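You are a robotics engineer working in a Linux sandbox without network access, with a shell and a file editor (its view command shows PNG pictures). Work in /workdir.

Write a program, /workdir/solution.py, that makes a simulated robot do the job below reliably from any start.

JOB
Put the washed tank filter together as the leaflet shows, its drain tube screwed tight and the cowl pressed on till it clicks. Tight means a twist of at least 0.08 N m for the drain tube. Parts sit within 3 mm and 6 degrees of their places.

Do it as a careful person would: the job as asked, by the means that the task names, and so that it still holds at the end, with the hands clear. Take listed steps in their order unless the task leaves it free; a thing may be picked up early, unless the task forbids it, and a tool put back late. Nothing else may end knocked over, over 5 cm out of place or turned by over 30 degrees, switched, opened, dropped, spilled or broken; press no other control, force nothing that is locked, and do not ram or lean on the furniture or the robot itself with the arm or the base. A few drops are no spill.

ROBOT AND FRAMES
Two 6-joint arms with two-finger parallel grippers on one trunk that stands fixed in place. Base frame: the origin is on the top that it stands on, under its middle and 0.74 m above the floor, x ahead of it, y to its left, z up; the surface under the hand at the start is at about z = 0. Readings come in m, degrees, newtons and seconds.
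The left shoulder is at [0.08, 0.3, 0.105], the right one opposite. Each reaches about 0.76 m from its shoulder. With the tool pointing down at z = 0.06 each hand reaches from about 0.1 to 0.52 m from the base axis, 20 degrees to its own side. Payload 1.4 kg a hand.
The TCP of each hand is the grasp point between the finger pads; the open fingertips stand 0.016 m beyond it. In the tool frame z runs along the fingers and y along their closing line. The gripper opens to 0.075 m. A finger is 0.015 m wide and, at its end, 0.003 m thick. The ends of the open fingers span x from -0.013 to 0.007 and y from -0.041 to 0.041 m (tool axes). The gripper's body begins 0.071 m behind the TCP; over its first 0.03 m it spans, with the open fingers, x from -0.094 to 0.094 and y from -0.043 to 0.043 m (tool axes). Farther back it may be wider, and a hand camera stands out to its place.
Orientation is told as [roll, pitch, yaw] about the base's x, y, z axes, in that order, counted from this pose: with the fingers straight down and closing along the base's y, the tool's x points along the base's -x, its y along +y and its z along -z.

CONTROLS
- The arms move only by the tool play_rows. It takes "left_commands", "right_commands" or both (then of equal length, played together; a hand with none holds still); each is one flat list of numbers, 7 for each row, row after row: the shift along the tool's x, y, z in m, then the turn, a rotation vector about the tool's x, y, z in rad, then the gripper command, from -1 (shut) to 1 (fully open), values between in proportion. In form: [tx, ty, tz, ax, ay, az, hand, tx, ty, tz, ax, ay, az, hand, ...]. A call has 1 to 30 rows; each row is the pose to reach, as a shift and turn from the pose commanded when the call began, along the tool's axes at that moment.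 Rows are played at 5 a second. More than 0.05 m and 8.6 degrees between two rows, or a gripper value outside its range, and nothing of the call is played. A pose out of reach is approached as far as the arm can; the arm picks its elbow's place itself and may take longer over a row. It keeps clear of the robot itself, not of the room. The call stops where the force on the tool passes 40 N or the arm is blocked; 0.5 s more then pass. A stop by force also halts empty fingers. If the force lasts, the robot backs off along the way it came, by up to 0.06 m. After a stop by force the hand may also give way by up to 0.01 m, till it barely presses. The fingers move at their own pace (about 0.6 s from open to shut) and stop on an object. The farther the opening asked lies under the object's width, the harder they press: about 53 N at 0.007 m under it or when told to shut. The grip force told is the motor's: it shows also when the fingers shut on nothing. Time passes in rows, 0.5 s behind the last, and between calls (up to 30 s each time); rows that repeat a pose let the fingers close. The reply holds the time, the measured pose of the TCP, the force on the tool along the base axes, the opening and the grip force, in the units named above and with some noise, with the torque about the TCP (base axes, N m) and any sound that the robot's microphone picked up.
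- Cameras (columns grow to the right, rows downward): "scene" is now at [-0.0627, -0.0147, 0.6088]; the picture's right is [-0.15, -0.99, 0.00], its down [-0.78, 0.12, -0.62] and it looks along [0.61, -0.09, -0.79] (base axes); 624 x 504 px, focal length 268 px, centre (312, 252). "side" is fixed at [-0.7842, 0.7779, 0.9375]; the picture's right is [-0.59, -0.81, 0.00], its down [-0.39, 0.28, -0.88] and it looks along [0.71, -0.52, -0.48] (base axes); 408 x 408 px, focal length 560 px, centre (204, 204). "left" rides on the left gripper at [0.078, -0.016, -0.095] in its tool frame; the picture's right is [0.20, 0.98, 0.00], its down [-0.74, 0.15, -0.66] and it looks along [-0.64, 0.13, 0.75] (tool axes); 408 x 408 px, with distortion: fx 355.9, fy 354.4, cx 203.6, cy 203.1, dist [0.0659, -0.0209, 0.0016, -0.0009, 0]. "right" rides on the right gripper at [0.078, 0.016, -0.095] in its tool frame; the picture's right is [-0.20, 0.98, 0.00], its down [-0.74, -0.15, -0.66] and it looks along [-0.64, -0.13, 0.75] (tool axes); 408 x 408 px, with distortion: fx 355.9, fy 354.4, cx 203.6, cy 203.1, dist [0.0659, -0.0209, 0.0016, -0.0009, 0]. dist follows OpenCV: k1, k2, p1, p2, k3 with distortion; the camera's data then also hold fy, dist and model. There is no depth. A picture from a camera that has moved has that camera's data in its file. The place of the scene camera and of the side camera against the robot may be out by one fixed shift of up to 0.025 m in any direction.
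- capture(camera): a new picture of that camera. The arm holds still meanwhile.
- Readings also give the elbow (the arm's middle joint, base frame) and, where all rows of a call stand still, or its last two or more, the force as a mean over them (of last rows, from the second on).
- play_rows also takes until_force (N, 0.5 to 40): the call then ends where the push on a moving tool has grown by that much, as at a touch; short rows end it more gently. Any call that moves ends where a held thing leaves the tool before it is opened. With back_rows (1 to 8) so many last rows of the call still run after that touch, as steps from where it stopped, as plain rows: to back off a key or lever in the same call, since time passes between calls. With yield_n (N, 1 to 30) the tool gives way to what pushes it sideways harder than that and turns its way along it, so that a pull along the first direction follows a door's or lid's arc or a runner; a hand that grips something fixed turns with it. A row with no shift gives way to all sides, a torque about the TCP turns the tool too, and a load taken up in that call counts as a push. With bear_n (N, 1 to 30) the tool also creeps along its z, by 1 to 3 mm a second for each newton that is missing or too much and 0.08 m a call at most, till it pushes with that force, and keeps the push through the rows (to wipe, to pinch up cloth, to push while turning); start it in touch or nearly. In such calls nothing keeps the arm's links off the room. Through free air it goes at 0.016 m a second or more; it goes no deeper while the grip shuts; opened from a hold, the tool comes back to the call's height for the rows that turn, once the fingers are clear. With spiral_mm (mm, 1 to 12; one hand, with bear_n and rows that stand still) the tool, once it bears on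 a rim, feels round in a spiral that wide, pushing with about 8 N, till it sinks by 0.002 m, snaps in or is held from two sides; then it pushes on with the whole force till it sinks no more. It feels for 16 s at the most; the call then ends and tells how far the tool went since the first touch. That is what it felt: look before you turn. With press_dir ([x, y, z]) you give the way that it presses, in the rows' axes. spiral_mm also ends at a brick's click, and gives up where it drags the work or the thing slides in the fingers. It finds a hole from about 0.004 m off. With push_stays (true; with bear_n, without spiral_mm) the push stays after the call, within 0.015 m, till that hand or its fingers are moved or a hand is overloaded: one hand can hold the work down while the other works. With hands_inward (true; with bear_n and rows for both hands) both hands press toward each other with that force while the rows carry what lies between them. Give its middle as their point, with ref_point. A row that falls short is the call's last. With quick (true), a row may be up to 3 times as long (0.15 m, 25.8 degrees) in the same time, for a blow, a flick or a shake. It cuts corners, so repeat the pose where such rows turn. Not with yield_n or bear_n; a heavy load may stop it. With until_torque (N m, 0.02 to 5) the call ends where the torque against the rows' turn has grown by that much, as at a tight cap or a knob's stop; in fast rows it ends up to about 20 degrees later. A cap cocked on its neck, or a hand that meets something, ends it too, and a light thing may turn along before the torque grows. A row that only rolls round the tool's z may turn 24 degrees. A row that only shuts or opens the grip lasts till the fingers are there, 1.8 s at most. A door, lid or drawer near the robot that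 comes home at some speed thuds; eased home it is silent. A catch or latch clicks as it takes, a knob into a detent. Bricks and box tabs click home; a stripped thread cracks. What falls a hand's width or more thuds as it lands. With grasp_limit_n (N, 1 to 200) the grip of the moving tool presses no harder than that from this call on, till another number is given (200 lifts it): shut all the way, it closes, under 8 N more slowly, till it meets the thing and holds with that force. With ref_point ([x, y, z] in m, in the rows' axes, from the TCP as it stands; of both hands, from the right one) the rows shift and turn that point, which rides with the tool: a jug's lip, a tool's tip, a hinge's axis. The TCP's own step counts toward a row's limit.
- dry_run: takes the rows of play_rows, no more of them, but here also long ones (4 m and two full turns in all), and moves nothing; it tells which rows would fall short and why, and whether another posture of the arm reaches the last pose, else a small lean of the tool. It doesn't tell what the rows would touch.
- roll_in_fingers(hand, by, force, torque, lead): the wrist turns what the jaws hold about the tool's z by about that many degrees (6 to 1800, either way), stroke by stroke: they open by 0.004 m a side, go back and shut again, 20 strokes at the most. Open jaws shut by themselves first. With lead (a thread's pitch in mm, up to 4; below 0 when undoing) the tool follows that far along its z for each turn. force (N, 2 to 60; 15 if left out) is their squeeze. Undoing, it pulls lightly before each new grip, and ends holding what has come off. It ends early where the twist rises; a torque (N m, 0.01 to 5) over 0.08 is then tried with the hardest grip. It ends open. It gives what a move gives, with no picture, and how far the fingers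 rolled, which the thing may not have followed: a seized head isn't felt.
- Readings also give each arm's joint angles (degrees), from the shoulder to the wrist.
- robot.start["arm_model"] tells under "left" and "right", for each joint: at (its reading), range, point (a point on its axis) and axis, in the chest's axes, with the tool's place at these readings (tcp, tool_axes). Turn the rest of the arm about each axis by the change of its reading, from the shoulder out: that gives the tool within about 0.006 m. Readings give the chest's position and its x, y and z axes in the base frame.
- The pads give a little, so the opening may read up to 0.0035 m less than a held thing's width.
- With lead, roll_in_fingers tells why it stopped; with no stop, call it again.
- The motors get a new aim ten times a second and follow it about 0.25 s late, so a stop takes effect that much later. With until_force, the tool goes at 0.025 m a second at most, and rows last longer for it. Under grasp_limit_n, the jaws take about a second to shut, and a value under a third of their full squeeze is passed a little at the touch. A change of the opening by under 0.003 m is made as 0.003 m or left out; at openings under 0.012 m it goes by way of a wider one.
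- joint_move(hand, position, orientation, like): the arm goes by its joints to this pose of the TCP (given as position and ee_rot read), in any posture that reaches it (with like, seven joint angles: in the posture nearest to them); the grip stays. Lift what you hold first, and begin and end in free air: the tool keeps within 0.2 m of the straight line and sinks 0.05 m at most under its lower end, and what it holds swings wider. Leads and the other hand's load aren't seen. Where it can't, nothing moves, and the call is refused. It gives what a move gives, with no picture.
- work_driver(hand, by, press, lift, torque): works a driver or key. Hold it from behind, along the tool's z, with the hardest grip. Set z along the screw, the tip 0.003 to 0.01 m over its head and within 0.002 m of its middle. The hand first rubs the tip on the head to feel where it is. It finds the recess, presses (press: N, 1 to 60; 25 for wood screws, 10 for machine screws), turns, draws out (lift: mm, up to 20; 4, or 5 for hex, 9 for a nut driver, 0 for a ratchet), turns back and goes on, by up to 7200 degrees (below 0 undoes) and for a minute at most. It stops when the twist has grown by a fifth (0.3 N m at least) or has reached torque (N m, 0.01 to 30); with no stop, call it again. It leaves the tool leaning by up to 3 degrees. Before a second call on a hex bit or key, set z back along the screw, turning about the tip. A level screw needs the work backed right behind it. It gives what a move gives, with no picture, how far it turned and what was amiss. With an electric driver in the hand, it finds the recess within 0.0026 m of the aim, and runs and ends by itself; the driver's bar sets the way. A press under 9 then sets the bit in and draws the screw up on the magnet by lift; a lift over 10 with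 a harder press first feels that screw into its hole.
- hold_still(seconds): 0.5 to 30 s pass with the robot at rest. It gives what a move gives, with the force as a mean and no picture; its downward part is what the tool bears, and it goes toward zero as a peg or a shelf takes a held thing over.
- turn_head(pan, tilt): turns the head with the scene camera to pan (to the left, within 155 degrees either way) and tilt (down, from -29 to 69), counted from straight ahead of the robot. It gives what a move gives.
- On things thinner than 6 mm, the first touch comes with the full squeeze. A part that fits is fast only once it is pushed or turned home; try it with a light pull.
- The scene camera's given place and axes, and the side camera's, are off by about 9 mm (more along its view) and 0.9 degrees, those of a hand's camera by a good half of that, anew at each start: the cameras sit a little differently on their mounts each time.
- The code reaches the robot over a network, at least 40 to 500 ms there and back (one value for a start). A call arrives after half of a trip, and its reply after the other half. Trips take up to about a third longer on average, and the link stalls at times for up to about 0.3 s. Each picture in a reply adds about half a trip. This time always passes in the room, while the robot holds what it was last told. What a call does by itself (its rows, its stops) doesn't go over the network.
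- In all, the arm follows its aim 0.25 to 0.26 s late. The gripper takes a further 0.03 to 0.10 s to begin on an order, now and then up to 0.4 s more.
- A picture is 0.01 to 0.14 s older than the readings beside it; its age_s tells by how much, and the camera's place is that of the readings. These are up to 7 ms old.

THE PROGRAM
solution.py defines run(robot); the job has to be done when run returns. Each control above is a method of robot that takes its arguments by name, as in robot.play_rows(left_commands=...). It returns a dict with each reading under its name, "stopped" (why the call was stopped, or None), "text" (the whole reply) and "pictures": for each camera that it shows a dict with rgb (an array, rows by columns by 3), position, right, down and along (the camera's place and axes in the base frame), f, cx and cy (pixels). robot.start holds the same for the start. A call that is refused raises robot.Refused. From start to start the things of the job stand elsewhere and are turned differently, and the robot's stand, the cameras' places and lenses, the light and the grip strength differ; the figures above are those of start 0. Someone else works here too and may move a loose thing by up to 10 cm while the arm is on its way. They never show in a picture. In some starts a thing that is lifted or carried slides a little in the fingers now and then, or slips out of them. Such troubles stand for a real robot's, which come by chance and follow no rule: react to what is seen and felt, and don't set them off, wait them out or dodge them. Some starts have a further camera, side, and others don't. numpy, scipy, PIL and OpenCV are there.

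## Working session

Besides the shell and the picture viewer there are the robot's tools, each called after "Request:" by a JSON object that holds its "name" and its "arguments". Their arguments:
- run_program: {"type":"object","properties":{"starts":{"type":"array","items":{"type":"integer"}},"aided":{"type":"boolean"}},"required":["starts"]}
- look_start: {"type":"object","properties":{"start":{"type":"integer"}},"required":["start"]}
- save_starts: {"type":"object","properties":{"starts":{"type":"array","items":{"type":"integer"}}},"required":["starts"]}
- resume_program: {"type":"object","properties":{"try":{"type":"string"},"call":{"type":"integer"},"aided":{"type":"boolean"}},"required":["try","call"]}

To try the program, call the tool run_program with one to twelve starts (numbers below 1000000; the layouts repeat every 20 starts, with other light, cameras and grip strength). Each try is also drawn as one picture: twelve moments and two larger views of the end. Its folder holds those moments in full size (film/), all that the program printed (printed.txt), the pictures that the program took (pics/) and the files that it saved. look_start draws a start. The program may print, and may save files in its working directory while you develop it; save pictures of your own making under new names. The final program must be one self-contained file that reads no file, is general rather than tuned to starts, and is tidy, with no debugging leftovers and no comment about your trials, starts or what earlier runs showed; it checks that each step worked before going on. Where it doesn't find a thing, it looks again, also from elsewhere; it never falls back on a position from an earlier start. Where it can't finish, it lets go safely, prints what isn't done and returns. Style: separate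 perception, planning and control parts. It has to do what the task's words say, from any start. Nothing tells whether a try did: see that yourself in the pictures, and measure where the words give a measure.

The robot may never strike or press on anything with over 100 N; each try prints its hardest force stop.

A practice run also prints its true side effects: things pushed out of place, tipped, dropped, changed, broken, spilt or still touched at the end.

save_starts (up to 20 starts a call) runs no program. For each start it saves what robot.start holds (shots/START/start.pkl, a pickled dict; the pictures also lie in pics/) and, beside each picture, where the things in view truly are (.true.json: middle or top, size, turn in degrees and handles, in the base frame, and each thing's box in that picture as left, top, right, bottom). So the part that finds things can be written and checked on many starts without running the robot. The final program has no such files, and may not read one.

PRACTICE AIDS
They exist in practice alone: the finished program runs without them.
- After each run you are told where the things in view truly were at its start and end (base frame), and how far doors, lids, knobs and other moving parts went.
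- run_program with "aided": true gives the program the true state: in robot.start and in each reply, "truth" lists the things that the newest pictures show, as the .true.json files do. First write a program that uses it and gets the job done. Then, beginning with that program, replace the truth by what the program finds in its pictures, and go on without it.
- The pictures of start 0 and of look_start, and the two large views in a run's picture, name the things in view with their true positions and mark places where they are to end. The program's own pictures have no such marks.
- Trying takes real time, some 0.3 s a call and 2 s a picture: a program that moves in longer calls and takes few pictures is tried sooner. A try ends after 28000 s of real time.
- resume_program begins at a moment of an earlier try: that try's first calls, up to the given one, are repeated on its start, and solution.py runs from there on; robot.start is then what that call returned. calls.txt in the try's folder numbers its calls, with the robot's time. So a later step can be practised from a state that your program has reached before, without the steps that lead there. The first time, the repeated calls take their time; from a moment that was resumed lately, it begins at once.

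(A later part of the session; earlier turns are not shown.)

```bash
cd /workdir && cat src/4_planning.py src/5_control.py
```

```text
# ======================================================================================
# Planning (all poses and joint angles are true ones, not readings)
# ======================================================================================

def block_skin(blocks, spacing):
    """Points on the faces of blocks."""
    points = []
    for corners in blocks.reshape(-1, 2, 2, 2, 3):
        counts = [int(np.linalg.norm(np.diff(corners, axis=k), axis=-1).max() / spacing) + 2 for k in range(3)]
        shares = [np.linspace([1, 0], [0, 1], count) for count in counts]
        inner = np.zeros(counts, bool)
        inner[1:-1, 1:-1, 1:-1] = True
        points.append(np.einsum("ia,jb,kc,abcx->ijkx", *shares, corners)[~inner])
    return np.concatenate(points)


class Room:
    """How far one arm, with its fingers at some gap and a part in them, stays from everything else."""

    PLENTY = 60 * MM
    TRAVEL_CLEARANCE = 20 * MM

    def __init__(self, world, hand, gap, load=None):
        self.arm = world.arms[hand]
        fingers, body = gripper_blocks(hand, gap)
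        self.points = np.concatenate([block_skin(fingers, 14 * MM), block_skin(body, 22 * MM)])
        if load:
            self.points = np.concatenate([self.points, apply(load[1], PARTS[load[0]].skin)])
        self.things = {name: world.frame(name) for name, holder in world.holders.items()
                       if not holder and not (load and name == load[0])}
        other = HANDS[1 - HANDS.index(hand)]
        middles, radii = arm_balls(world.arms[other], world.true_joints(other))
        blocks = apply(world.tool(other), np.concatenate(gripper_blocks(other, world.gaps[other])))
        post = np.concatenate([np.linspace(low, high, 4, endpoint=False) for low, high in zip(HEAD_POST, HEAD_POST[1:])])
        self.balls = np.concatenate([middles, blocks.mean(1), post])
        self.radii = np.r_[radii, np.linalg.norm(np.ptp(blocks, axis=1), axis=1) / 2, 0.06, np.full(len(post) - 1, 0.035)]
        self.back = max(world.frame(name)[0, 3] + depth for name, depth in (("board", 0.125), ("sump", 0.115)))
        for name in self.things.keys() & PARTS.keys():
            self.back = max(self.back, apply(self.things[name], PARTS[name].skin)[:, 0].max() + 10 * MM)

    def clearance(self, joints, ignore=(), floor=0.0):
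        """The least distance at each posture. Heights over the table and board count floor more."""
        flat = joints.reshape(-1, 6)
        batches = np.array_split(flat, len(flat) // 300 + 1)
        return np.concatenate([self._clearance(batch, ignore, floor) for batch in batches]).reshape(joints.shape[:-1])

    def _clearance(self, joints, ignore, floor):
        own, own_radii = arm_balls(self.arm, joints)
        points = np.concatenate([apply(self.arm.forward(joints), self.points), own[:, 4:]], 1)
        radii = np.r_[np.zeros(len(self.points)), own_radii[4:]]
        x, y, z = np.moveaxis(points, -1, 0)
        behind = 0.94 * (self.back + 0.35 * z - x) + 30 * MM
        beside = np.maximum(0.42 - np.abs(y), z - 0.1)
        free = np.minimum(np.minimum(z + floor, np.minimum(behind, beside)) - radii, self.PLENTY + radii)
        for name, frame in self.things.items():
            if name in ignore:
                continue
            reach = (0.15 if name in ("board", "tube") else 0.1) + self.PLENTY
            near = (x - frame[0, 3]) ** 2 + (y - frame[1, 3]) ** 2 + (z - frame[2, 3]) ** 2 < (reach + radii) ** 2
            local = apply(inverse(frame), points[near])
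            for shape in THINGS[name].shapes:
                distance = shape.distance(local) - radii[near.nonzero()[1]] + floor * isinstance(shape, Slab)
                free[near] = np.minimum(free[near], distance)
        coarse = np.r_[0:len(self.points):7, len(self.points):points.shape[1]]
        robot = np.linalg.norm(points[:, coarse, None] - self.balls, axis=-1) - self.radii - radii[coarse, None]
        itself = np.linalg.norm(points[:, :len(self.points):7, None] - own[:, None, :6], axis=-1) - own_radii[:6]
        return np.minimum.reduce([free.min(1), robot.min((1, 2)), itself.min((1, 2)) + 10 * MM])

    def route(self, start, goal):
        """Postures to pass through, on straight lines between joint angles, ending with the goal."""
        rng = np.random.default_rng(0)
        ends = self.clearance(np.array([start, goal]))
        options = [[goal]]
        for count, scatter in ((1, 0.15), (1, 0.3), (2, 0.2), (2, 0.4)):
            for _ in range(60):
                shares = np.sort(rng.random(count))[:, None]
                vias = start + shares * (goal - start) + rng.normal([0, -0.6, -0.3, 0, 0, 0], 1, (count, 6)) * scatter
                if self.arm.margin(vias).min() > 4 * DEG:
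                    options.append([*vias, goal])
        paths = [self._sampled([start, *option]) for option in options]
        spots = [self.arm.forward(path)[:, :3, 3] for path in paths]
        runs = [np.r_[0, np.cumsum(np.linalg.norm(np.diff(spot, axis=0), axis=1))] for spot in spots]
        order = np.argsort([run[-1] + 0.002 * len(run) + 0.03 * len(option) for run, option in zip(runs, options)])
        for wanted in (self.TRAVEL_CLEARANCE, self.TRAVEL_CLEARANCE / 2):
            for i in order:
                need = np.minimum(wanted, np.minimum(ends[0] + 0.1 * runs[i], ends[1] + 0.1 * (runs[i][-1] - runs[i])) - MM)
                if all((self.clearance(paths[i][k::3]) >= need[k::3]).all() for k in (1, 0, 2)):
                    return options[i]
        raise StepFailed("there is no clear way for the arm")

    @staticmethod
    def _sampled(postures):
        legs = [np.linspace(a, b, int(np.abs(b - a).max() / (2 * DEG)) + 2) for a, b in zip(postures, postures[1:])]
        return np.concatenate(legs)

    def appraise(self, frames, ignore=(), floor=0.0, enough=12 * MM):
        """For rows of tool poses (options, stations): a cost for each option, infinite if it can't be done."""
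        joints, margin = self.arm.solve(frames)
        margin, cost = margin.min(-1), np.full(len(frames), np.inf)
        fit = (margin > 4 * DEG) & (np.abs(np.diff(joints, axis=1)).max((1, 2), initial=0) < 60 * DEG)
        if fit.any():
            free = self.clearance(joints[fit], ignore, floor).min(-1)
            wrist = (joints[fit, 0, 4] / (45 * DEG)) ** 2 + (joints[fit, 0, 5] / (90 * DEG)) ** 2
            cramped = 8 * ramp(free, enough, 0) ** 2 + 2 * ramp(margin[fit], 14 * DEG, 4 * DEG) ** 2
            cost[fit] = np.where(free > 1.5 * MM, wrist + cramped, np.inf)
        return cost


Hold = namedtuple("Hold", "height width force tilts aside", defaults=[0])

# Where the fingertips take each part (mm over its bottom), its width there, the grip, and the tool's
# angles to the part's axis, the best first.
HOLDS = {
    "seal": [Hold(3.5, 13, 14, (15, 5, 25, 35, 45), side) for side in (22.3, -22.3)],
    "mesh": [Hold(32, 58, 20, (12, 2, 22, 32, 45, 60)), Hold(48, 58, 20, (12, 22, 32, 45, 60))],
    "basket": [Hold(43.5, 58, 20, (12, 2, 22, 32, 45, 55))],
    "tube": [Hold(101, 30, 35, (22, 12, 32, 45, 60))],
    "cowl": [Hold(6, 34, 30, (15, 5, 25, 35, 45))],
}
SIDE_HOLDS = {
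    "seal": [],
    "mesh": [Hold(45, 58, 20, (60, 70, 50, 80))],
    "basket": [Hold(46, 58, 20, (60, 70, 50, 80))],
    "tube": [Hold(110, 30, 35, (60, 70, 50, 80, 90, 100, 110)), Hold(86, 20, 35, (70, 60, 80, 90, 100, 110))],
    "cowl": [Hold(10, 34, 30, (60, 70, 50, 80))],
}
Grasp = namedtuple("Grasp", "hand tool width force opening")

SPINS = pose(rotation=about(2, np.arange(0, 360, 8) * DEG))
APPROACH = 55 * MM
LIFT = 35 * MM
HOVER = 22 * MM


def backed(frames, distance):
    return frames @ pose([0, 0, -distance])


def holding_pose(hold, tilt, beyond):
    """The tool in the part's frame, with the fingertips some way beyond the part's axis."""
    return backed(pose([0, hold.aside * MM, hold.height * MM], about(1, -tilt * DEG) @ FINGERS_DOWN), FINGERTIP - beyond)


def seating_costs(world, hand, name, in_hand, gap, seat, depth):
    """For each spin of the part about its seat: the cost of lowering it there and leaving it."""
    lifts = pose(np.outer([0, depth / 2, depth + HOVER], UP))
    tools = (seat @ SPINS)[:, None] @ lifts @ inverse(in_hand)
    tools = np.concatenate([tools, backed(tools[:, :1], APPROACH)], 1)
    room = Room(world, hand, gap)
    room.things = {other: frame for other, frame in room.things.items()
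                   if other != name and np.linalg.norm(frame[:2, 3] - seat[:2, 3]) > 20 * MM}
    return room.appraise(tools, enough=25 * MM)


def plan_grasp(world, name, seat, depth, avoid=()):
    """The hand and hold with which a part can be picked where it is and also set on its seat."""
    frame, options = world.frame(name), []
    upright = frame[2, 2] > 0.7
    for hand in HANDS:
        far = np.linalg.norm(world.arms[hand].base[:2] - seat[:2, 3])
        for rank, hold in enumerate((HOLDS if upright else SIDE_HOLDS)[name]):
            opening = min(FULL_GAP, (hold.width + (14 if hold.aside else 18)) * MM)
            room = Room(world, hand, opening)
            for place, tilt in enumerate(hold.tilts):
                tool = holding_pose(hold, tilt, 0 if upright else 7 * MM)
                at = frame @ SPINS @ tool
                stations = np.stack([at, backed(at, APPROACH / 2), backed(at, APPROACH), raised(at, LIFT)], 1)
                picking = room.appraise(stations, ignore=[name], floor=9 * MM)
                picking += [4 * sum(h == hand and np.linalg.norm(difference(one, tried)) < 0.3 for h, tried in avoid)
                            for one in at]
                if np.isfinite(picking.min()):
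                    seating = seating_costs(world, hand, name, inverse(tool), opening, seat, depth).min()
                    cost = picking.min() + seating + 0.35 * place + 1.5 * rank + 4 * far
                    options.append((cost, Grasp(hand, SPINS[picking.argmin()] @ tool, hold.width * MM, hold.force, opening)))
    cost, grasp = min(options, key=lambda option: option[0], default=(np.inf, None))
    if not np.isfinite(cost):
        raise StepFailed(f"no hand can take the {name} where it is and bring it to its place")
    return grasp


def plan_view(world, hand, spot, distance, bearing=0.0):
    """A tool pose from which the hand's camera has a spot above its fingers, seen from about this bearing."""
    arm, mount = world.arms[hand], CAMERA_MOUNTS[hand]
    ahead = np.arctan2(*(spot - arm.base)[1::-1])
    swings, tilts, ranges = (grid.ravel() for grid in np.meshgrid(np.arange(-90, 91, 15) * DEG, np.arange(-20, 41, 10) * DEG,
                                                                  [0.8, 1, 1.2, 1.5]))
    rotations = about(2, ahead + swings) @ about(1, -tilts) @ FINGERS_DOWN
    sight = apply(mount, np.outer(ranges * distance, unit(np.array([0, -0.22, 1]))))
    tools = pose(spot - np.einsum("nij,nj->ni", rotations, sight), rotations)
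    cost = Room(world, hand, world.gaps[hand]).appraise(tools[:, None], enough=Room.PLENTY)
    cost += 3 * (swings - bearing) ** 2 + 4 * (tilts + 0.1) ** 2 + 8 * (ranges - 1) ** 2
    if not np.isfinite(cost.min()):
        raise StepFailed("the hand's camera can't be brought there")
    return tools[cost.argmin()]


def parking_pose(world, hand):
    """Drawn back on the arm's own side, clear of the work and of the scene camera's view."""
    base = world.arms[hand].base
    heading = about(2, np.sign(base[1]) * 12 * DEG)
    return pose(base * [1, 1, 0] + heading @ [0.2, 0, 0.19], heading @ about(1, -25 * DEG) @ FINGERS_DOWN)


# ======================================================================================
# Control
# ======================================================================================

class Arm:
    """Moves one soft arm so that its tool truly gets where it should."""

    ROW_SHIFT, ROW_TURN = 28 * MM, 7 * DEG
    FRICTION, SCATTER = 0.25 * DEG, 0.14 * DEG
    STIFFNESS = np.array([78, 78, 78, 20, 20, 20])

    def __init__(self, robot, world, hand):
        self.robot, self.world, self.hand = robot, world, hand
        self.kinematics = world.arms[hand]
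        self.grip, self.reply = 1.0, robot.start
        self._lose_aim()

    @property
    def tool(self):
        return self.world.tool(self.hand)

    @property
    def gap(self):
        return self.world.gaps[self.hand]

    def _take(self, reply):
        self.reply = reply
        self.world.read(reply)
        return reply

    def _lose_aim(self):
        """The aim is the reading at which the arm would rest without friction or contact."""
        self.aim, self.aim_doubt = self.world.joints[self.hand].copy(), (2 * self.FRICTION) ** 2

    def _learn_aim(self, moved):
        self.aim_doubt += (0.04 * DEG) ** 2 + (0.005 * moved) ** 2
        gain = self.aim_doubt / (self.aim_doubt + self.SCATTER ** 2)
        self.aim = self.aim + gain * (self.world.joints[self.hand] - self.aim)
        self.aim_doubt *= 1 - gain

    def _play(self, aims, grips=None, **options):
        """Plays aims as rows. True if the call ran to its end."""
        grips = [self.grip] * len(aims) if grips is None else grips
        steps = inverse(self.kinematics.forward(self.aim)) @ self.kinematics.forward(np.array(aims))
        rows = np.c_[difference(steps, np.eye(4)), grips]
        reply = self._take(self.robot.play_rows(**{self.hand + "_commands": rows.ravel().tolist()}, **options))
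        self.aim, self.grip = np.array(aims[-1]), grips[-1]
        if reply["stopped"]:
            self._lose_aim()
        return not reply["stopped"]

    def _aims(self, postures):
        """The readings at which the arm truly has these postures."""
        world, hand = self.world, self.hand
        turning = np.diff([world.true_joints(hand)[0], *(posture[0] for posture in postures)])
        slack, aims = world.slack[hand], []
        for posture, change in zip(postures, turning):
            slack = np.clip(slack + change / (0.02 * DEG), -1, 1)
            reading = posture - world.joint_error(hand, posture, slack)
            aims.append(posture - world.joint_error(hand, reading, slack))
        return np.array(aims)

    def _follow(self, postures, free=True, push=0.0, **options):
        """Passes through true postures. Each joint is led by its friction, and twice that just before the end."""
        start, aims = self.world.joints[self.hand], self._aims(postures)
        leads = np.clip(np.diff([start, *aims], axis=0) * len(aims) / (0.08 * DEG), -1, 1) * self.FRICTION
        rows = self._loaded(np.array([*(aims + leads)[:-1], aims[-1] + 2 * leads[-1], aims[-1]]), push)
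        arrived = all(self._play(rows[i:i + 30], **options) for i in range(0, len(rows), 30))
        if arrived and free:
            self._learn_aim(np.linalg.norm(aims[-1] - start))
        return arrived

    def _posture(self, goal):
        joints, margin = self.kinematics.solve(goal)
        if np.min(margin) < -3 * DEG:
            raise StepFailed("a pose is out of the arm's reach")
        return joints

    def travel(self, goal):
        """Goes to a pose by a clear way."""
        world, held = self.world, self.world.held(self.hand)
        room = Room(world, self.hand, self.gap, held and (held, world.local(held)))
        for posture in room.route(world.true_joints(self.hand), self._posture(goal)):
            start = world.true_joints(self.hand)
            frames = self.kinematics.forward(np.linspace(start, posture, 21))
            pace = np.abs(np.linalg.norm(difference(frames[1:], frames[:-1]).reshape(-1, 2, 3), axis=-1))
            count = int(20 * (pace / [self.ROW_SHIFT, self.ROW_TURN]).max()) + 2
            shares = np.r_[np.arange(count - 1) + 0.6, count - 1] / (count - 1)
            if not self._follow(start + np.outer(shares, posture - start)):
                return False
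        return True

    def move(self, goal, step=8 * MM, **options):
        """Goes straight to a pose. False if something stopped the tool."""
        change = difference(goal, self.tool)
        count = int(max(np.linalg.norm(change[:3]) / step, np.linalg.norm(change[3:]) / (4 * DEG))) + 1
        return self._follow(self._posture(between(self.tool, goal, np.arange(1, count + 1) / count)), **options)

    def settle(self, goal, point=(0, 0, FINGERTIP), across=0.45 * MM, along=1.2 * MM):
        """Nudges the tool against its joints' friction until a point that rides with it is in place."""
        for _ in range(10):
            miss = apply(goal, point) - apply(self.tool, point)
            swing = np.linalg.norm(difference(goal, self.tool)[3:])
            if np.hypot(*miss[:2]) < across and abs(miss[2]) < along and swing < 1.2 * DEG:
                return True
            self.move(goal)
        return False

    def _loaded(self, aims, force):
        """The aims with which the arm bears down with this force where it is held at the given ones."""
        tips = self.kinematics.forward(aims[:, None] + 1e-6 * np.eye(7, 6, -1))[..., 2, :] @ [0, 0, FINGERTIP, 1]
        return aims - np.reshape(force, (-1, 1)) * (tips[:, 1:] - tips[:, :1]) / 1e-6 / self.STIFFNESS

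    def ease(self):
        """Takes the load off the arm, leaving it where it is."""
        self._play(np.linspace(self.aim, self.world.joints[self.hand], 4)[1:])
        self.world.shake(self.hand)

    def press(self, goal, force):
        """Bears down on a pose with about this force, and eases off. Tells whether something clicked."""
        loaded = self._loaded(self._aims([self._posture(goal)]), force)[0]
        self._play([*np.linspace(self.aim, loaded, int(force / 3) + 4)[1:], loaded, loaded, loaded])
        clicked = "click" in self.reply["text"]
        self.ease()
        return clicked

    def swing(self, axis, angle, push=0.0, **options):
        """Turns the tool about the z axis of a frame, clockwise from above. False if something stopped it."""
        shares = np.linspace(0, 1, int(abs(angle) / (7 * DEG)) + 2)[1:]
        postures = self._posture(axis @ pose(rotation=about(2, -shares * angle)) @ inverse(axis) @ self.tool)
        return self._follow(postures, free=not options, push=push, **options)

    def open(self, gap):
        self._play([self.aim] * 2, [2 * min(gap, FULL_GAP) / FULL_GAP - 1] * 2)

    def shut(self, force):
        self._play([self.aim] * 3, [-1.0] * 3, grasp_limit_n=force)
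```

```bash
cd /workdir && cat src/6_job.py dev/hooks.py dev/xlib.py dev/x3.py build.sh
```

```text
# ======================================================================================
# The job
# ======================================================================================

class Job:
    def __init__(self, robot):
        self.robot = robot
        self.world = World(robot.start)
        self.eyes = Eyes(self.world)
        self.arms = {hand: Arm(robot, self.world, hand) for hand in HANDS}
        self.sighted = set()
        self.picture = None

    def look(self, camera):
        data = self.robot.capture(camera=camera)["pictures"][camera]
        self.picture = self.eyes.open(camera, data)
        return self.eyes.follow(self.picture)

    def take_stock(self):
        world, start = self.world, self.robot.start
        for hand in HANDS:
            self.eyes.calibrate(hand, start["pictures"][hand])
        picture = self.eyes.open("scene", start["pictures"]["scene"])
        for name in THINGS:
            if name in PARTS:
                self.eyes.find(picture, name, ("upright", "lying") if name == "tube" else ("upright",),
                               world.frame("board")[:2, 3], (0.12, 0.12))
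            else:
                self.eyes.find(picture, name)
        for hand in HANDS:
            self.park(hand)

    def park(self, hand):
        goal = parking_pose(self.world, hand)
        if np.linalg.norm(difference(goal, self.arms[hand].tool)[:3]) > 40 * MM:
            self.arms[hand].travel(goal)

    def use(self, hand):
        """Clears the other arm away; the first time, the hand finds its bearings from a safe height."""
        self.park(HANDS[1 - HANDS.index(hand)])
        if hand not in self.sighted:
            self.sighted.add(hand)
            for name in ("sump", "board") if hand == "left" else ("board", "sump"):
                self.arms[hand].travel(plan_view(self.world, hand, self.world.frame(name)[:3, 3] + 0.02 * UP, 0.27))
                self.look(hand)
        return self.arms[hand]

    def seat(self, name):
        """Where a part ends, and how far over that it first meets what is already there."""
        world = self.world
        sump = world.frame("sump")
        if name == "seal":
            return sump @ pose([0, 0, 0.024]), 4 * MM
        if name == "mesh":
            return sump @ pose([0, 0, 0.020]), 8 * MM
        if name == "basket":
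            return world.frame("mesh") @ pose([0, 0, 0.029]), 41 * MM
        if name == "tube":
            return sump @ pose([0, 0, 0.022]), 78 * MM
        return world.frame("tube") @ pose([0, 0, 0.127]), 11 * MM

    def pick(self, name):
        world = self.world
        grasp = plan_grasp(world, name, *self.seat(name))
        arm = self.use(grasp.hand)
        arm.open(grasp.opening)
        arm.travel(backed(world.frame(name) @ grasp.tool, APPROACH))
        self.look(arm.hand)
        arm.move(backed(world.frame(name) @ grasp.tool, 14 * MM))
        self.look(arm.hand)
        arm.move(world.frame(name) @ grasp.tool, step=4 * MM)
        arm.settle(world.frame(name) @ grasp.tool, across=0.8 * MM)
        self.look(arm.hand)
        arm.shut(grasp.force)
        world.hand_over(name, arm.hand)
        world.filter.loosen(name, spread([1, 1, 1], [1, 1, 1]))
        self.look(arm.hand)
        arm.move(raised(arm.tool, LIFT))
        world.filter.loosen(name, spread([1, 0.3, 1], [0.5, 2, 0.5]))
        self.look(arm.hand)
        return arm, grasp

    def put(self, name, arm, grasp):
        world = self.world
        seat, depth = self.seat(name)
        spin = SPINS[seating_costs(world, arm.hand, name, world.local(name), grasp.opening, seat, depth).argmin()]

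        def goal(height):
            return self.seat(name)[0] @ pose([0, 0, height]) @ spin @ inverse(world.local(name))

        arm.travel(goal(depth + HOVER))
        self.look(arm.hand)
        arm.move(goal(depth + 4 * MM), step=5 * MM)
        self.look(arm.hand)
        arm.settle(goal(depth + 3 * MM), world.local(name)[:3, 3], along=1.5 * MM)
        self.look(arm.hand)
        arm.settle(goal(depth + 2 * MM), world.local(name)[:3, 3], along=1.5 * MM)
        arm.move(goal(-2 * MM), step=3 * MM, until_force=6)
        world.filter.loosen(name, spread([1, 0.3, 1], [0.5, 2, 0.5]))
        self.look(arm.hand)
        world.hand_over(name, None)
        arm.open(grasp.opening)
        world.filter.loosen(name, spread([1, 1, 6], [2, 2, 0]))
        arm.move(backed(arm.tool, APPROACH))
        self.look(arm.hand)


def run(robot):
    job = Job(robot)
    job.take_stock()
    for name in ("seal", "mesh", "basket"):
        job.put(name, *job.pick(name))
    job.park("left")
    job.park("right")


# ---------------- development hooks (not part of the final program) ----------------
import pickle, time, copy
np.set_printoptions(precision=2, suppress=True, linewidth=200)
DBG = dict(draw=[], quiet=False)


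def _wrap(cls, name):
    def deco(f):
        orig = getattr(cls, name)
        setattr(cls, name, lambda self, *a, **k: f(orig, self, *a, **k))
    return deco


def thing_name(thing):
    return next((n for n, t in THINGS.items() if t is thing), 'fingers')


def _note(self, s, kind):
    if s is not None:
        o = self.in_view(self.outline(s.frame, self.others), s.frame)
        if len(o.points):
            px, nm = self.picture.draw(o, s.frame)
            DBG['draw'].append((thing_name(self.thing), kind, s, px, self.picture.agreement(px[None], nm[None])[0]))
    return s


@_wrap(Matcher, 'track')
def _(orig, self, *a, **k): return _note(self, orig(self, *a, **k), 't')


@_wrap(Matcher, 'search')
def _(orig, self, *a, **k): return _note(self, orig(self, *a, **k), 'S')


@_wrap(Eyes, '_track')
def _(orig, self, picture, name, placed):
    n = len(DBG['draw']); DBG['last'] = None
    out = orig(self, picture, name, placed)
    new = DBG['draw'][n:]
    keep = [d for d in new if d[2] is DBG['last']]
    if keep and keep[0] is not new[0]: keep = [(keep[0][0] + '!(%.2f)' % new[0][2].quality,) + keep[0][1:]]
    DBG['draw'][n:] = keep
    return out


@_wrap(Eyes, '_accept')
def _(orig, self, f, s):
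    DBG['last'] = s
    return orig(self, f, s)


def overlay(picture, k=1.5, crop=None):
    im = (np.clip(picture.rgb[:, :, ::-1] * 200, 0, 255) * (0.6 + 0.4 * picture.free[..., None])).astype(np.uint8)
    im = cv2.resize(im, None, fx=k, fy=k, interpolation=cv2.INTER_CUBIC)
    text = []
    for name, kind, s, px, ag in DBG['draw']:
        ok = s.quality > Eyes.GOOD and s.surprise < 60
        for (u, v), a in zip(px, ag):
            cv2.circle(im, (int(((u + .5) * k - .5) * 16), int(((v + .5) * k - .5) * 16)), 13, (0, 0, 255) if not ok else (0, 255, 0) if a > .4 else (255, 0, 255), -1, cv2.LINE_AA, 4)
        text.append('%s%s q%.2f n%d s%.0f' % (name, '*' if kind == 'S' else '', s.quality, s.count, s.surprise))
    if crop is not None: im = im[int(crop[1] * k):int(crop[3] * k), int(crop[0] * k):int(crop[2] * k)].copy()
    for i, t in enumerate(text): cv2.putText(im, t, (4, im.shape[0] - 6 - 14 * i), 0, .45, (0, 255, 255), 1, cv2.LINE_AA)
    DBG['draw'] = []
    return im, ' | '.join(text)


def fmt(frame, ref=None):
    f = frame if ref is None else inverse(ref) @ frame
    return '%s axis %s' % (f[:3, 3] * 1e3, f[:2, 2] / DEG if f[2, 2] > .7 else f[:3, 2])


def freeze(w):
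    d = copy.deepcopy(vars(w)); d['filter'] = vars(d['filter']); d['arms'] = {h: vars(a) for h, a in d['arms'].items()}
    return d


def thaw(d):
    def make(cls, v): o = cls.__new__(cls); o.__dict__.update(v); return o
    d = copy.deepcopy(d); d['filter'] = make(Filter, d['filter']); d['arms'] = {h: make(Kinematics, a) for h, a in d['arms'].items()}
    return make(World, d)


LOG = dict(calls=[], looks=0, n=0)


class Spy:
    def __init__(s, robot): s._r = robot; s.start = robot.start; s.Refused = robot.Refused
    def __getattr__(s, name):
        def call(**k):
            r = getattr(s._r, name)(**k); LOG['n'] += 1
            LOG['calls'].append((name, k, {a: b for a, b in r.items() if a != 'pictures'}))
            if name == 'capture': LOG['pic'] = r['pictures'][k['camera']]
            elif r.get('stopped') or name not in ('play_rows',) or 'bear_n' in k or re.search('sound|click|thud|crack', r['text'], re.I):
                print('   #%d %s %s ->' % (LOG['n'], name, {a: b for a, b in k.items() if 'commands' not in a}), r.get('stopped'), '|', ' / '.join(l for l in r['text'].split('\n') if not re.match(r'(left|right)_(pos|ee|ft|wrist|finger|grip|joint|elbow)|(left|right) joints|clock|chest|head|stopped', l))[:600])
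            return r
        return call


@_wrap(Job, '__init__')
def _(orig, self, robot):
    LOG['job'] = self; orig(self, Spy(robot))


@_wrap(Job, 'look')
def _(orig, self, camera):
    w = self.world; a = w.tool(camera) if camera in HANDS else None; DBG['draw'] = []; before = freeze(w)
    out = orig(self, camera); LOG['looks'] += 1
    im, tx = overlay(self.picture, 1.5 if camera in HANDS else 1.2); cv2.imwrite('v%03d_%s.jpg' % (LOG['n'], camera), im, [1, 92])
    pickle.dump((before, camera, LOG['pic']), open('w%03d.pkl' % LOG['n'], 'wb'))
    print('  #%d look %s corr %s: %s' % (LOG['n'], camera, None if a is None else difference(w.tool(camera), a)[:3] * 1e3, tx))
    for n in PARTS:
        if n in w.holders and 'sump' in w.holders and (w.holders[n] or np.linalg.norm(w.frame(n)[:2, 3] - w.frame('sump')[:2, 3]) < .03) and (n in out or w.holders[n]):
            print('       %s on sump %s' % (n, fmt(w.frame(n), w.frame('sump'))), ('in hand ' + fmt(w.local(n))) if w.holders[n] else '')
    return out


@_wrap(Arm, '_play')
def _(orig, self, aims, grips=None, **k):
    q0, a0 = self.world.joints[self.hand].copy(), self.aim.copy()
    out = orig(self, aims, grips, **k)
    LOG.setdefault('plays', []).append(dict(hand=self.hand, q0=q0, a0=a0, aims=np.array(aims), q1=self.world.joints[self.hand].copy(), ok=out, k=k, held=self.world.held(self.hand), n=LOG['n']))
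    if LOG.get('pressing'):
        r = self.reply; print('     pressed: tip', apply(inverse(self.world.frame('sump')) @ self.tool, [0, 0, FINGERTIP]) * 1e3, 'F', r.get(self.hand + '_mean force'), r[self.hand + '_ft_force'], 'T', r[self.hand + '_wrist_torque'], 'lag', (self.aim - self.world.joints[self.hand]) / DEG)
    return out


def _trace(name):
    @_wrap(Arm, name)
    def _(orig, self, *a, **k):
        LOG['depth'] = LOG.get('depth', 0) + 1; n0 = LOG['n']; LOG['pressing'] = name == 'press'
        try: out = orig(self, *a, **k)
        finally: LOG['depth'] -= 1
        if not LOG['depth']:
            r, h = self.reply, self.hand; g = a[0] if a and np.shape(a[0]) == (4, 4) else None
            print('  #%d %s %s(%d) -> %s' % (LOG['n'], h, name, LOG['n'] - n0, out), 'at', self.tool[:3, 3] * 1e3, '' if g is None else 'miss %s' % (difference(self.tool, g) * np.r_[[1e3] * 3, [1 / DEG] * 3]),
                  'F', r[h + '_ft_force'], 'gap %.1f' % (self.gap * 1e3), r[h + '_grip_force'])
        return out


for _n in ('travel', 'move', 'settle', 'open', 'shut', 'press', 'swing'): _trace(_n)
_plan_grasp = plan_grasp


def plan_grasp(world, name, *a, **k):
    t = time.time(); g = _plan_grasp(world, name, *a, **k); T = world.frame(name) @ g.tool
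    print('GRASP', name, g.hand, 'tilt %.0f' % (np.arccos(-g.tool[2, 2]) / DEG), 'h %.0f' % (apply(g.tool, [0, 0, FINGERTIP])[2] * 1e3), 'q', world.arms[g.hand].solve(T)[0] / DEG, '%.1fs' % (time.time() - t))
    return g


def checkpoint(job, tag=''):
    arms = {h: {k: v for k, v in vars(a).items() if k not in ('robot', 'world', 'kinematics', 'reply')} for h, a in job.arms.items()}
    rest = {k: v for k, v in vars(job).items() if isinstance(v, (set, list, tuple, int, float, str, bool))}
    pickle.dump((freeze(job.world), arms, rest), open('ck%03d.pkl' % LOG['n'], 'wb')); print('CHECKPOINT', LOG['n'], tag)


def resume(robot, run, n):
    import glob
    w, arms, rest = pickle.load(open(glob.glob('/workdir/runs/%s*/ck%03d.pkl' % (run, n))[0], 'rb'))
    job = Job.__new__(Job); job.robot = Spy(robot); job.world = thaw(w); job.eyes = Eyes(job.world); vars(job).update(rest); LOG['n'] = n; LOG['job'] = job
    LOG['calls'] = [None] * n
    job.world.read(robot.start); job.arms = {h: Arm(job.robot, job.world, h) for h in HANDS}
    for h in HANDS: vars(job.arms[h]).update(arms[h])
    return job


_run = run


def run(robot):
    try: _run(robot)
    finally:
        pickle.dump({k: v for k, v in LOG.items() if k in ('calls', 'plays')}, open('log.pkl', 'wb'))

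def tipz(job, arm): return apply(inverse(job.world.frame('sump')) @ arm.tool, [0, 0, FINGERTIP]) * 1e3

def put(self, name, arm, grasp, force):
    world = self.world
    seat, depth = self.seat(name)
    spin = SPINS[seating_costs(world, arm.hand, name, world.local(name), grasp.opening, seat, depth).argmin()]
    def goal(height):
        return self.seat(name)[0] @ pose([0, 0, height]) @ spin @ inverse(world.local(name))
    arm.travel(goal(depth + HOVER))
    self.look(arm.hand)
    arm.move(goal(depth + 4 * MM), step=5 * MM)
    self.look(arm.hand)
    arm.settle(goal(depth + 2.5 * MM), world.local(name)[:3, 3])
    self.look(arm.hand)
    arm.settle(goal(depth + 2.5 * MM), world.local(name)[:3, 3])
    checkpoint(self, name + ' hovering')
    arm.move(goal(max(depth - 10 * MM, 0)), step=3 * MM, free=False)
    self.look(arm.hand)
    if depth > 12 * MM:
        arm.move(goal(0), step=5 * MM, free=False)
        self.look(arm.hand)
    for f in force:
        arm.press(goal(0), f); print('   part', fmt(world.frame(name), world.frame('sump')))
    world.filter.loosen(name, spread([1, 0.3, 1], [0.5, 2, 0.5]))
    self.look(arm.hand)
    world.hand_over(name, None)
    arm.open(grasp.opening)
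    world.filter.loosen(name, spread([1, 1, 4], [2, 2, 0]))
    self.look(arm.hand)
    arm.move(backed(arm.tool, APPROACH))
    self.look(arm.hand)
    checkpoint(self, name + ' put')


def tipz(job, arm): return apply(inverse(job.world.frame('sump')) @ arm.tool, [0, 0, FINGERTIP]) * 1e3

def put(self, name, arm, grasp, force):
    world = self.world
    seat, depth = self.seat(name)
    spin = SPINS[seating_costs(world, arm.hand, name, world.local(name), grasp.opening, seat, depth).argmin()]
    def goal(height):
        return self.seat(name)[0] @ pose([0, 0, height]) @ spin @ inverse(world.local(name))
    arm.travel(goal(depth + HOVER))
    self.look(arm.hand)
    arm.move(goal(depth + 4 * MM), step=5 * MM)
    self.look(arm.hand)
    arm.settle(goal(depth + 2.5 * MM), world.local(name)[:3, 3])
    self.look(arm.hand)
    arm.settle(goal(depth + 2.5 * MM), world.local(name)[:3, 3])
    checkpoint(self, name + ' hovering')
    arm.move(goal(max(depth - 10 * MM, 0)), step=3 * MM, free=False)
    self.look(arm.hand)
    if depth > 12 * MM:
        arm.move(goal(0), step=5 * MM, free=False)
        self.look(arm.hand)
    for f in force:
        arm.press(goal(0), f); print('   part', fmt(world.frame(name), world.frame('sump')))
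    world.filter.loosen(name, spread([1, 0.3, 1], [0.5, 2, 0.5]))
    self.look(arm.hand)
    world.hand_over(name, None)
    arm.open(grasp.opening)
    world.filter.loosen(name, spread([1, 1, 4], [2, 2, 0]))
    self.look(arm.hand)
    arm.move(backed(arm.tool, APPROACH))
    self.look(arm.hand)
    checkpoint(self, name + ' put')


def _run(robot):
    self = job = resume(robot, '013', 128); world = w = job.world
    w.forget('seal')
    name = 'tube'
    arm, grasp = job.pick('tube')
    seat, depth = self.seat(name)
    spin = SPINS[seating_costs(world, arm.hand, name, world.local(name), grasp.opening, seat, depth).argmin()]
    def goal(z, hole=True):
        at = w.frame('sump').copy()
        if hole: at[:2, 3] = w.frame('basket')[:2, 3]
        return at @ pose([0, 0, z * MM]) @ spin @ inverse(world.local(name))
    arm.travel(goal(125)); self.look(arm.hand)
    assert arm.gap > .02
    arm.move(goal(105)); self.look(arm.hand)
    arm.move(goal(62)); self.look(arm.hand)
    arm.settle(goal(59), world.local(name)[:3, 3]); self.look(arm.hand)
    checkpoint(self, 'tube hover')
    arm.move(goal(45), step=3 * MM, free=False); self.look(arm.hand)
    arm.move(goal(32, False), step=3 * MM, free=False); self.look(arm.hand)
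    arm.settle(goal(31, False), world.local(name)[:3, 3]); self.look(arm.hand)
    checkpoint(self, 'tube over boss')
    arm.move(goal(20, False), step=3 * MM, free=False); self.look(arm.hand)
    arm.press(arm.tool, 5); self.look(arm.hand)
    checkpoint(self, 'tube in boss')
    world.hand_over(name, None); arm.open(.046)
    world.filter.loosen(name, spread([1, 1, 4], [2, 2, 0])); self.look(arm.hand)
    checkpoint(self, 'tube released')
    arm.move(backed(arm.tool, APPROACH)); self.look(arm.hand)
#!/bin/bash
# ./build.sh            -> final solution.py ; ./build.sh dev [extra.py] -> with dev hooks
cd /workdir
cat src/[0-9]_*.py > dev/core.py
if [ "$1" = dev ]; then cat dev/core.py dev/hooks.py $2 > solution.py; elif [ "$1" = final ]; then cp dev/core.py solution.py; fi
```

```bash
cd /workdir && ls runs runs/015_start5 && cat tools/p.sh tools/vs.py tools/raw.py tools/ld.py && tail -40 runs/015_start5/printed.txt | cut -c1-260
```

```text
runs:
001_start0
003_start0
005_start5
006_start5
007_start5
008_start5
009_start5
010_start5
011_start5
012_start5
013_start5
014_start5
015_start5

runs/015_start5:
calls.txt
ck150.pkl
ck157.pkl
ck162.pkl
ck164.pkl
film
film.png
log.pkl
pics
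printed.txt
solution.py
v131_left.jpg
v133_left.jpg
v136_left.jpg
v138_left.jpg
v140_left.jpg
v143_left.jpg
v145_left.jpg
v147_left.jpg
v150_left.jpg
v152_left.jpg
v154_left.jpg
v157_left.jpg
v159_left.jpg
v162_left.jpg
v164_left.jpg
v166_left.jpg
w131.pkl
w133.pkl
w136.pkl
w138.pkl
w140.pkl
w143.pkl
w145.pkl
w147.pkl
w150.pkl
w152.pkl
w154.pkl
w157.pkl
w159.pkl
w162.pkl
w164.pkl
w166.pkl
#!/bin/bash
# p.sh RUN from to [nolook]
f=$(ls -d /workdir/runs/$1*)/printed.txt
awk -v a=$2 -v b=$3 '{ if (match($0,/#[0-9]+/)) n=substr($0,RSTART+1,RLENGTH-1)+0; if (n>=a && n<=b) print }' $f | { if [ -n "$4" ]; then grep -v ' look '; else cat; fi; } | sed 's/ \/ right_mean.*//; s/  */ /g; s/\[ /[/g; s/ \]/]/g' | cut -c1-${W:-200}
import cv2,numpy as np,sys,glob
# vs.py rundir from to cols width
run=glob.glob(f'/workdir/runs/{sys.argv[1]}*')[0]; a,b=int(sys.argv[2]),int(sys.argv[3]); cols=int(sys.argv[4]) if len(sys.argv)>4 else 5; W=int(sys.argv[5]) if len(sys.argv)>5 else 380
ims=[]
for f in sorted(glob.glob(run+'/v*.jpg')):
    n=int(f.split('/')[-1][1:4])
    if a<=n<=b:
        im=cv2.resize(cv2.imread(f),(W,W),interpolation=cv2.INTER_AREA); cv2.putText(im,f.split('/')[-1][1:-4],(4,16),0,.55,(0,0,255),2); ims.append(im)
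while len(ims)%cols: ims.append(ims[0]*0)
cv2.imwrite('/tmp/s.png',np.vstack([np.hstack(ims[i:i+cols]) for i in range(0,len(ims),cols)])); print(len(ims))
import cv2,numpy as np,sys,glob,pickle
# raw.py run x0,y0,x1,y1 scale cols n1 n2 ...
run=glob.glob(f'/workdir/runs/{sys.argv[1]}*')[0]; x0,y0,x1,y1=map(int,sys.argv[2].split(',')); k=float(sys.argv[3]); cols=int(sys.argv[4]); ims=[]
for n in sys.argv[5:]:
    im=pickle.load(open(f'{run}/w{int(n):03d}.pkl','rb'))[2]['rgb'][y0:y1,x0:x1,::-1]
    im=cv2.resize((255*(im/255.)**.7).astype(np.uint8),(int((x1-x0)*k),int((y1-y0)*k)),interpolation=cv2.INTER_CUBIC); cv2.putText(im,n,(4,18),0,.6,(0,0,255),2); ims.append(im)
while len(ims)%cols: ims.append(ims[0]*0)
cv2.imwrite('/tmp/s.png',np.vstack([np.hstack(ims[i:i+cols]) for i in range(0,len(ims),cols)]))
import os
exec(compile(open('/workdir/dev/core.py').read()+open('/workdir/dev/hooks.py').read(),'/tmp/all.py','exec'))
open('/tmp/all.py','w').write(open('/workdir/dev/core.py').read()+open('/workdir/dev/hooks.py').read())
def sheet(ims,cols,path='/tmp/s.png'):
    h=max(i.shape[0] for i in ims); w=max(i.shape[1] for i in ims)
    ims=[np.pad(i,((0,h-i.shape[0]),(0,w-i.shape[1]),(0,0))) for i in ims]
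    while len(ims)%cols: ims.append(np.zeros_like(ims[0]))
    cv2.imwrite(path,np.vstack([np.hstack(ims[i:i+cols]) for i in range(0,len(ims),cols)]))
def plot(x,y,title='',c=None,size=(260,240),line=False):
    x,y=np.asarray(x,float),np.asarray(y,float); W,H=size; im=np.full((H,W,3),255,np.uint8)
    lo=np.array([x.min(),y.min()]); hi=np.array([x.max(),y.max()]); pad=(hi-lo)*.06+1e-9; lo-=pad; hi+=pad
    P=lambda a,b:(int(30+(a-lo[0])/(hi[0]-lo[0])*(W-34)),int(H-16-(b-lo[1])/(hi[1]-lo[1])*(H-32)))
    for k in (0,1):
        s=10**np.floor(np.log10((hi[k]-lo[k])/2.5)); s*=max(m for m in (1,2,5) if s*m<=(hi[k]-lo[k])/2.5)
        for v in np.arange(np.ceil(lo[k]/s)*s,hi[k],s):
            a,b=(P(v,lo[1]),P(v,hi[1])) if k==0 else (P(lo[0],v),P(hi[0],v))
            cv2.line(im,a,b,(120,)*3 if abs(v)<s/9 else (220,)*3); cv2.putText(im,'%.3g'%(round(v/s)*s),(a[0]-8,H-4) if k==0 else (0,a[1]+3),0,.33,(0,0,0),1,cv2.LINE_AA)
    for i in range(len(x)):
        col=(0,0,0) if c is None else [(255,0,0),(0,160,0),(0,0,255),(200,0,200),(0,160,200)][int(c[i])%5]
        cv2.circle(im,P(x[i],y[i]),2,col,-1,cv2.LINE_AA)
        if line and i: cv2.line(im,P(x[i-1],y[i-1]),P(x[i],y[i]),(150,)*3)
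    cv2.putText(im,title,(34,12),0,.42,(0,0,200),1,cv2.LINE_AA); return im
  #151 left move(1) -> True at [310.08 129.59 162.86] miss [-0.36 -0.43 -0.41  0.03 -0.12 -0.21] F [-4.7, 4.3, -5.4] gap 29.2 31.5
  #152 look left corr [ 0.3   0.42 -0.13]: basket q0.88 n201 s2 | board q0.86 n91 s1 | tube q0.58 n100 s0 | mesh q0.65 n54 s1 | sump q0.40 n19 s0
       basket on sump [ 1.92 -1.07 52.91] axis [ 1.15 -0.28] 
       mesh on sump [-1.16 -0.59 22.79] axis [ 1.78 -0.54] 
       tube on sump [ 2.1  -1.05 44.46] axis [-0.13 -0.05] in hand [ 38.99  -0.18 111.56] axis [-0.38  0.   -0.92]
  #153 left move(1) -> True at [308.74 131.75 150.22] miss [ 0.19  0.58 -0.07 -0.1  -0.05  0.16] F [-1.7, 0.2, -1.7] gap 29.2 31.6
  #154 look left corr [-0.2  -0.74 -0.09]: basket q0.82 n207 s9 | board q0.87 n96 s1 | tube q0.48 n86 s0 | mesh q0.72 n67 s0 | sump q0.51 n33 s0
       basket on sump [ 1.88 -1.   52.96] axis [ 1.16 -0.28] 
       mesh on sump [-1.17 -0.58 22.81] axis [ 1.79 -0.55] 
       tube on sump [ 0.15 -0.44 31.83] axis [-0.08  0.13] in hand [ 38.97  -0.19 111.58] axis [-0.38  0.   -0.92]
  #156 left settle(2) -> True at [308.28 131.4  149.96] miss [-0.25  0.22  0.65 -0.08  0.02 -0.19] F [-1.9, 1.6, -1.7] gap 29.2 31.4
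  #157 look left corr [ 0.13 -0.1   0.23]: basket q0.82 n206 s2 | board q0.85 n97 s3 | tube q0.51 n86 s0 | mesh q0.71 n68 s2 | sump q0.52 n33 s0
       basket on sump [ 1.82 -0.93 53.  ] axis [ 1.16 -0.28] 
       mesh on sump [-1.17 -0.58 22.86] axis [ 1.79 -0.56] 
       tube on sump [-0.05 -0.06 31.87] axis [-0.05  0.07] in hand [ 38.97  -0.2  111.59] axis [-0.38  0.   -0.92]
CHECKPOINT 157 tube over boss
  #158 left move(1) -> True at [308.57 130.72 138.85] miss [ 0.03 -0.48  0.51 -0.12  0.15  0.18] F [-0.9, 0.5, -2.6] gap 29.2 32.0
  #159 look left corr [0.37 0.37 0.12]: basket q0.77 n194 s6 | board q0.79 n98 s12 | mesh q0.68 n77 s7 | tube!(0.61) q0.75 n74 s0 | sump q0.57 n52 s2
       basket on sump [ 1.71 -0.84 53.02] axis [ 1.16 -0.26] 
       mesh on sump [-1.19 -0.56 22.91] axis [ 1.8  -0.55] 
       tube on sump [-0.36 -0.85 21.51] axis [-0.12  0.64] in hand [ 38.74  -1.07 110.74] axis [-0.37  0.01 -0.93]
     pressed: tip [  0.02   0.31 122.41] F [-1.37, 0.45, 3.91] [-1.2, 0.8, 3.0] T [0.02, 0.03, 0.01] lag [-0.04  1.06  1.06  1.13  0.05  0.05]
     pressed: tip [  0.3    0.21 123.2 ] F None [1.3, -3.4, 2.1] T [0.0, -0.09, 0.05] lag [-0.02 -0.07  0.25 -0.17 -0.01 -0.02]
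  #161 left press(2) -> False at [309.19 131.25 138.87] miss [ 0.25  0.16 -0.1   0.06  0.09  0.09] F [1.3, -3.4, 2.1] gap 29.2 31.4
  #162 look left corr [ 0.08 -0.32  0.02]: basket q0.81 n195 s2 | board q0.86 n98 s7 | mesh q0.71 n79 s5 | tube q0.66 n75 s0 | sump q0.61 n52 s1
       basket on sump [ 1.61 -0.77 53.03] axis [ 1.16 -0.26] 
       mesh on sump [-1.2  -0.56 22.96] axis [ 1.79 -0.54] 
       tube on sump [-0.38 -0.64 21.3 ] axis [0.1  0.44] in hand [ 39.    -1.08 110.75] axis [-0.38  0.01 -0.93]
CHECKPOINT 162 tube in boss
  #163 left open(1) -> None at [309.12 130.71 138.9 ]  F [0.7, -0.1, -0.2] gap 46.1 0.0
  #164 look left corr [ 0.09  0.1  -0.  ]: basket q0.77 n201 s5 | board q0.87 n98 s2 | tube q0.67 n122 s0 | mesh q0.68 n79 s4 | sump q0.58 n52 s0
       basket on sump [ 1.55 -0.72 53.03] axis [ 1.16 -0.26] 
       mesh on sump [-1.22 -0.55 23.01] axis [ 1.79 -0.54] 
       tube on sump [-0.61 -0.5  20.78] axis [0.42 0.22] 
CHECKPOINT 164 tube released
  #165 left move(1) -> True at [292.36 141.52 189.69] miss [ 0.89 -0.18 -0.11 -0.24 -0.24  0.09] F [-2.3, 1.0, -1.1] gap 46.1 0.0
  #166 look left corr [ 0.07 -0.68  0.09]: basket q0.87 n157 s4 | board q0.88 n87 s2 | tube q0.68 n98 s1 | mesh q0.66 n47 s3 | sump q0.59 n19 s0
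       basket on sump [ 1.51 -0.68 53.03] axis [ 1.17 -0.24] 
       mesh on sump [-1.22 -0.55 23.01] axis [ 1.81 -0.53] 
       tube on sump [-0.49 -0.45 20.75] axis [0.42 0.22] 
```

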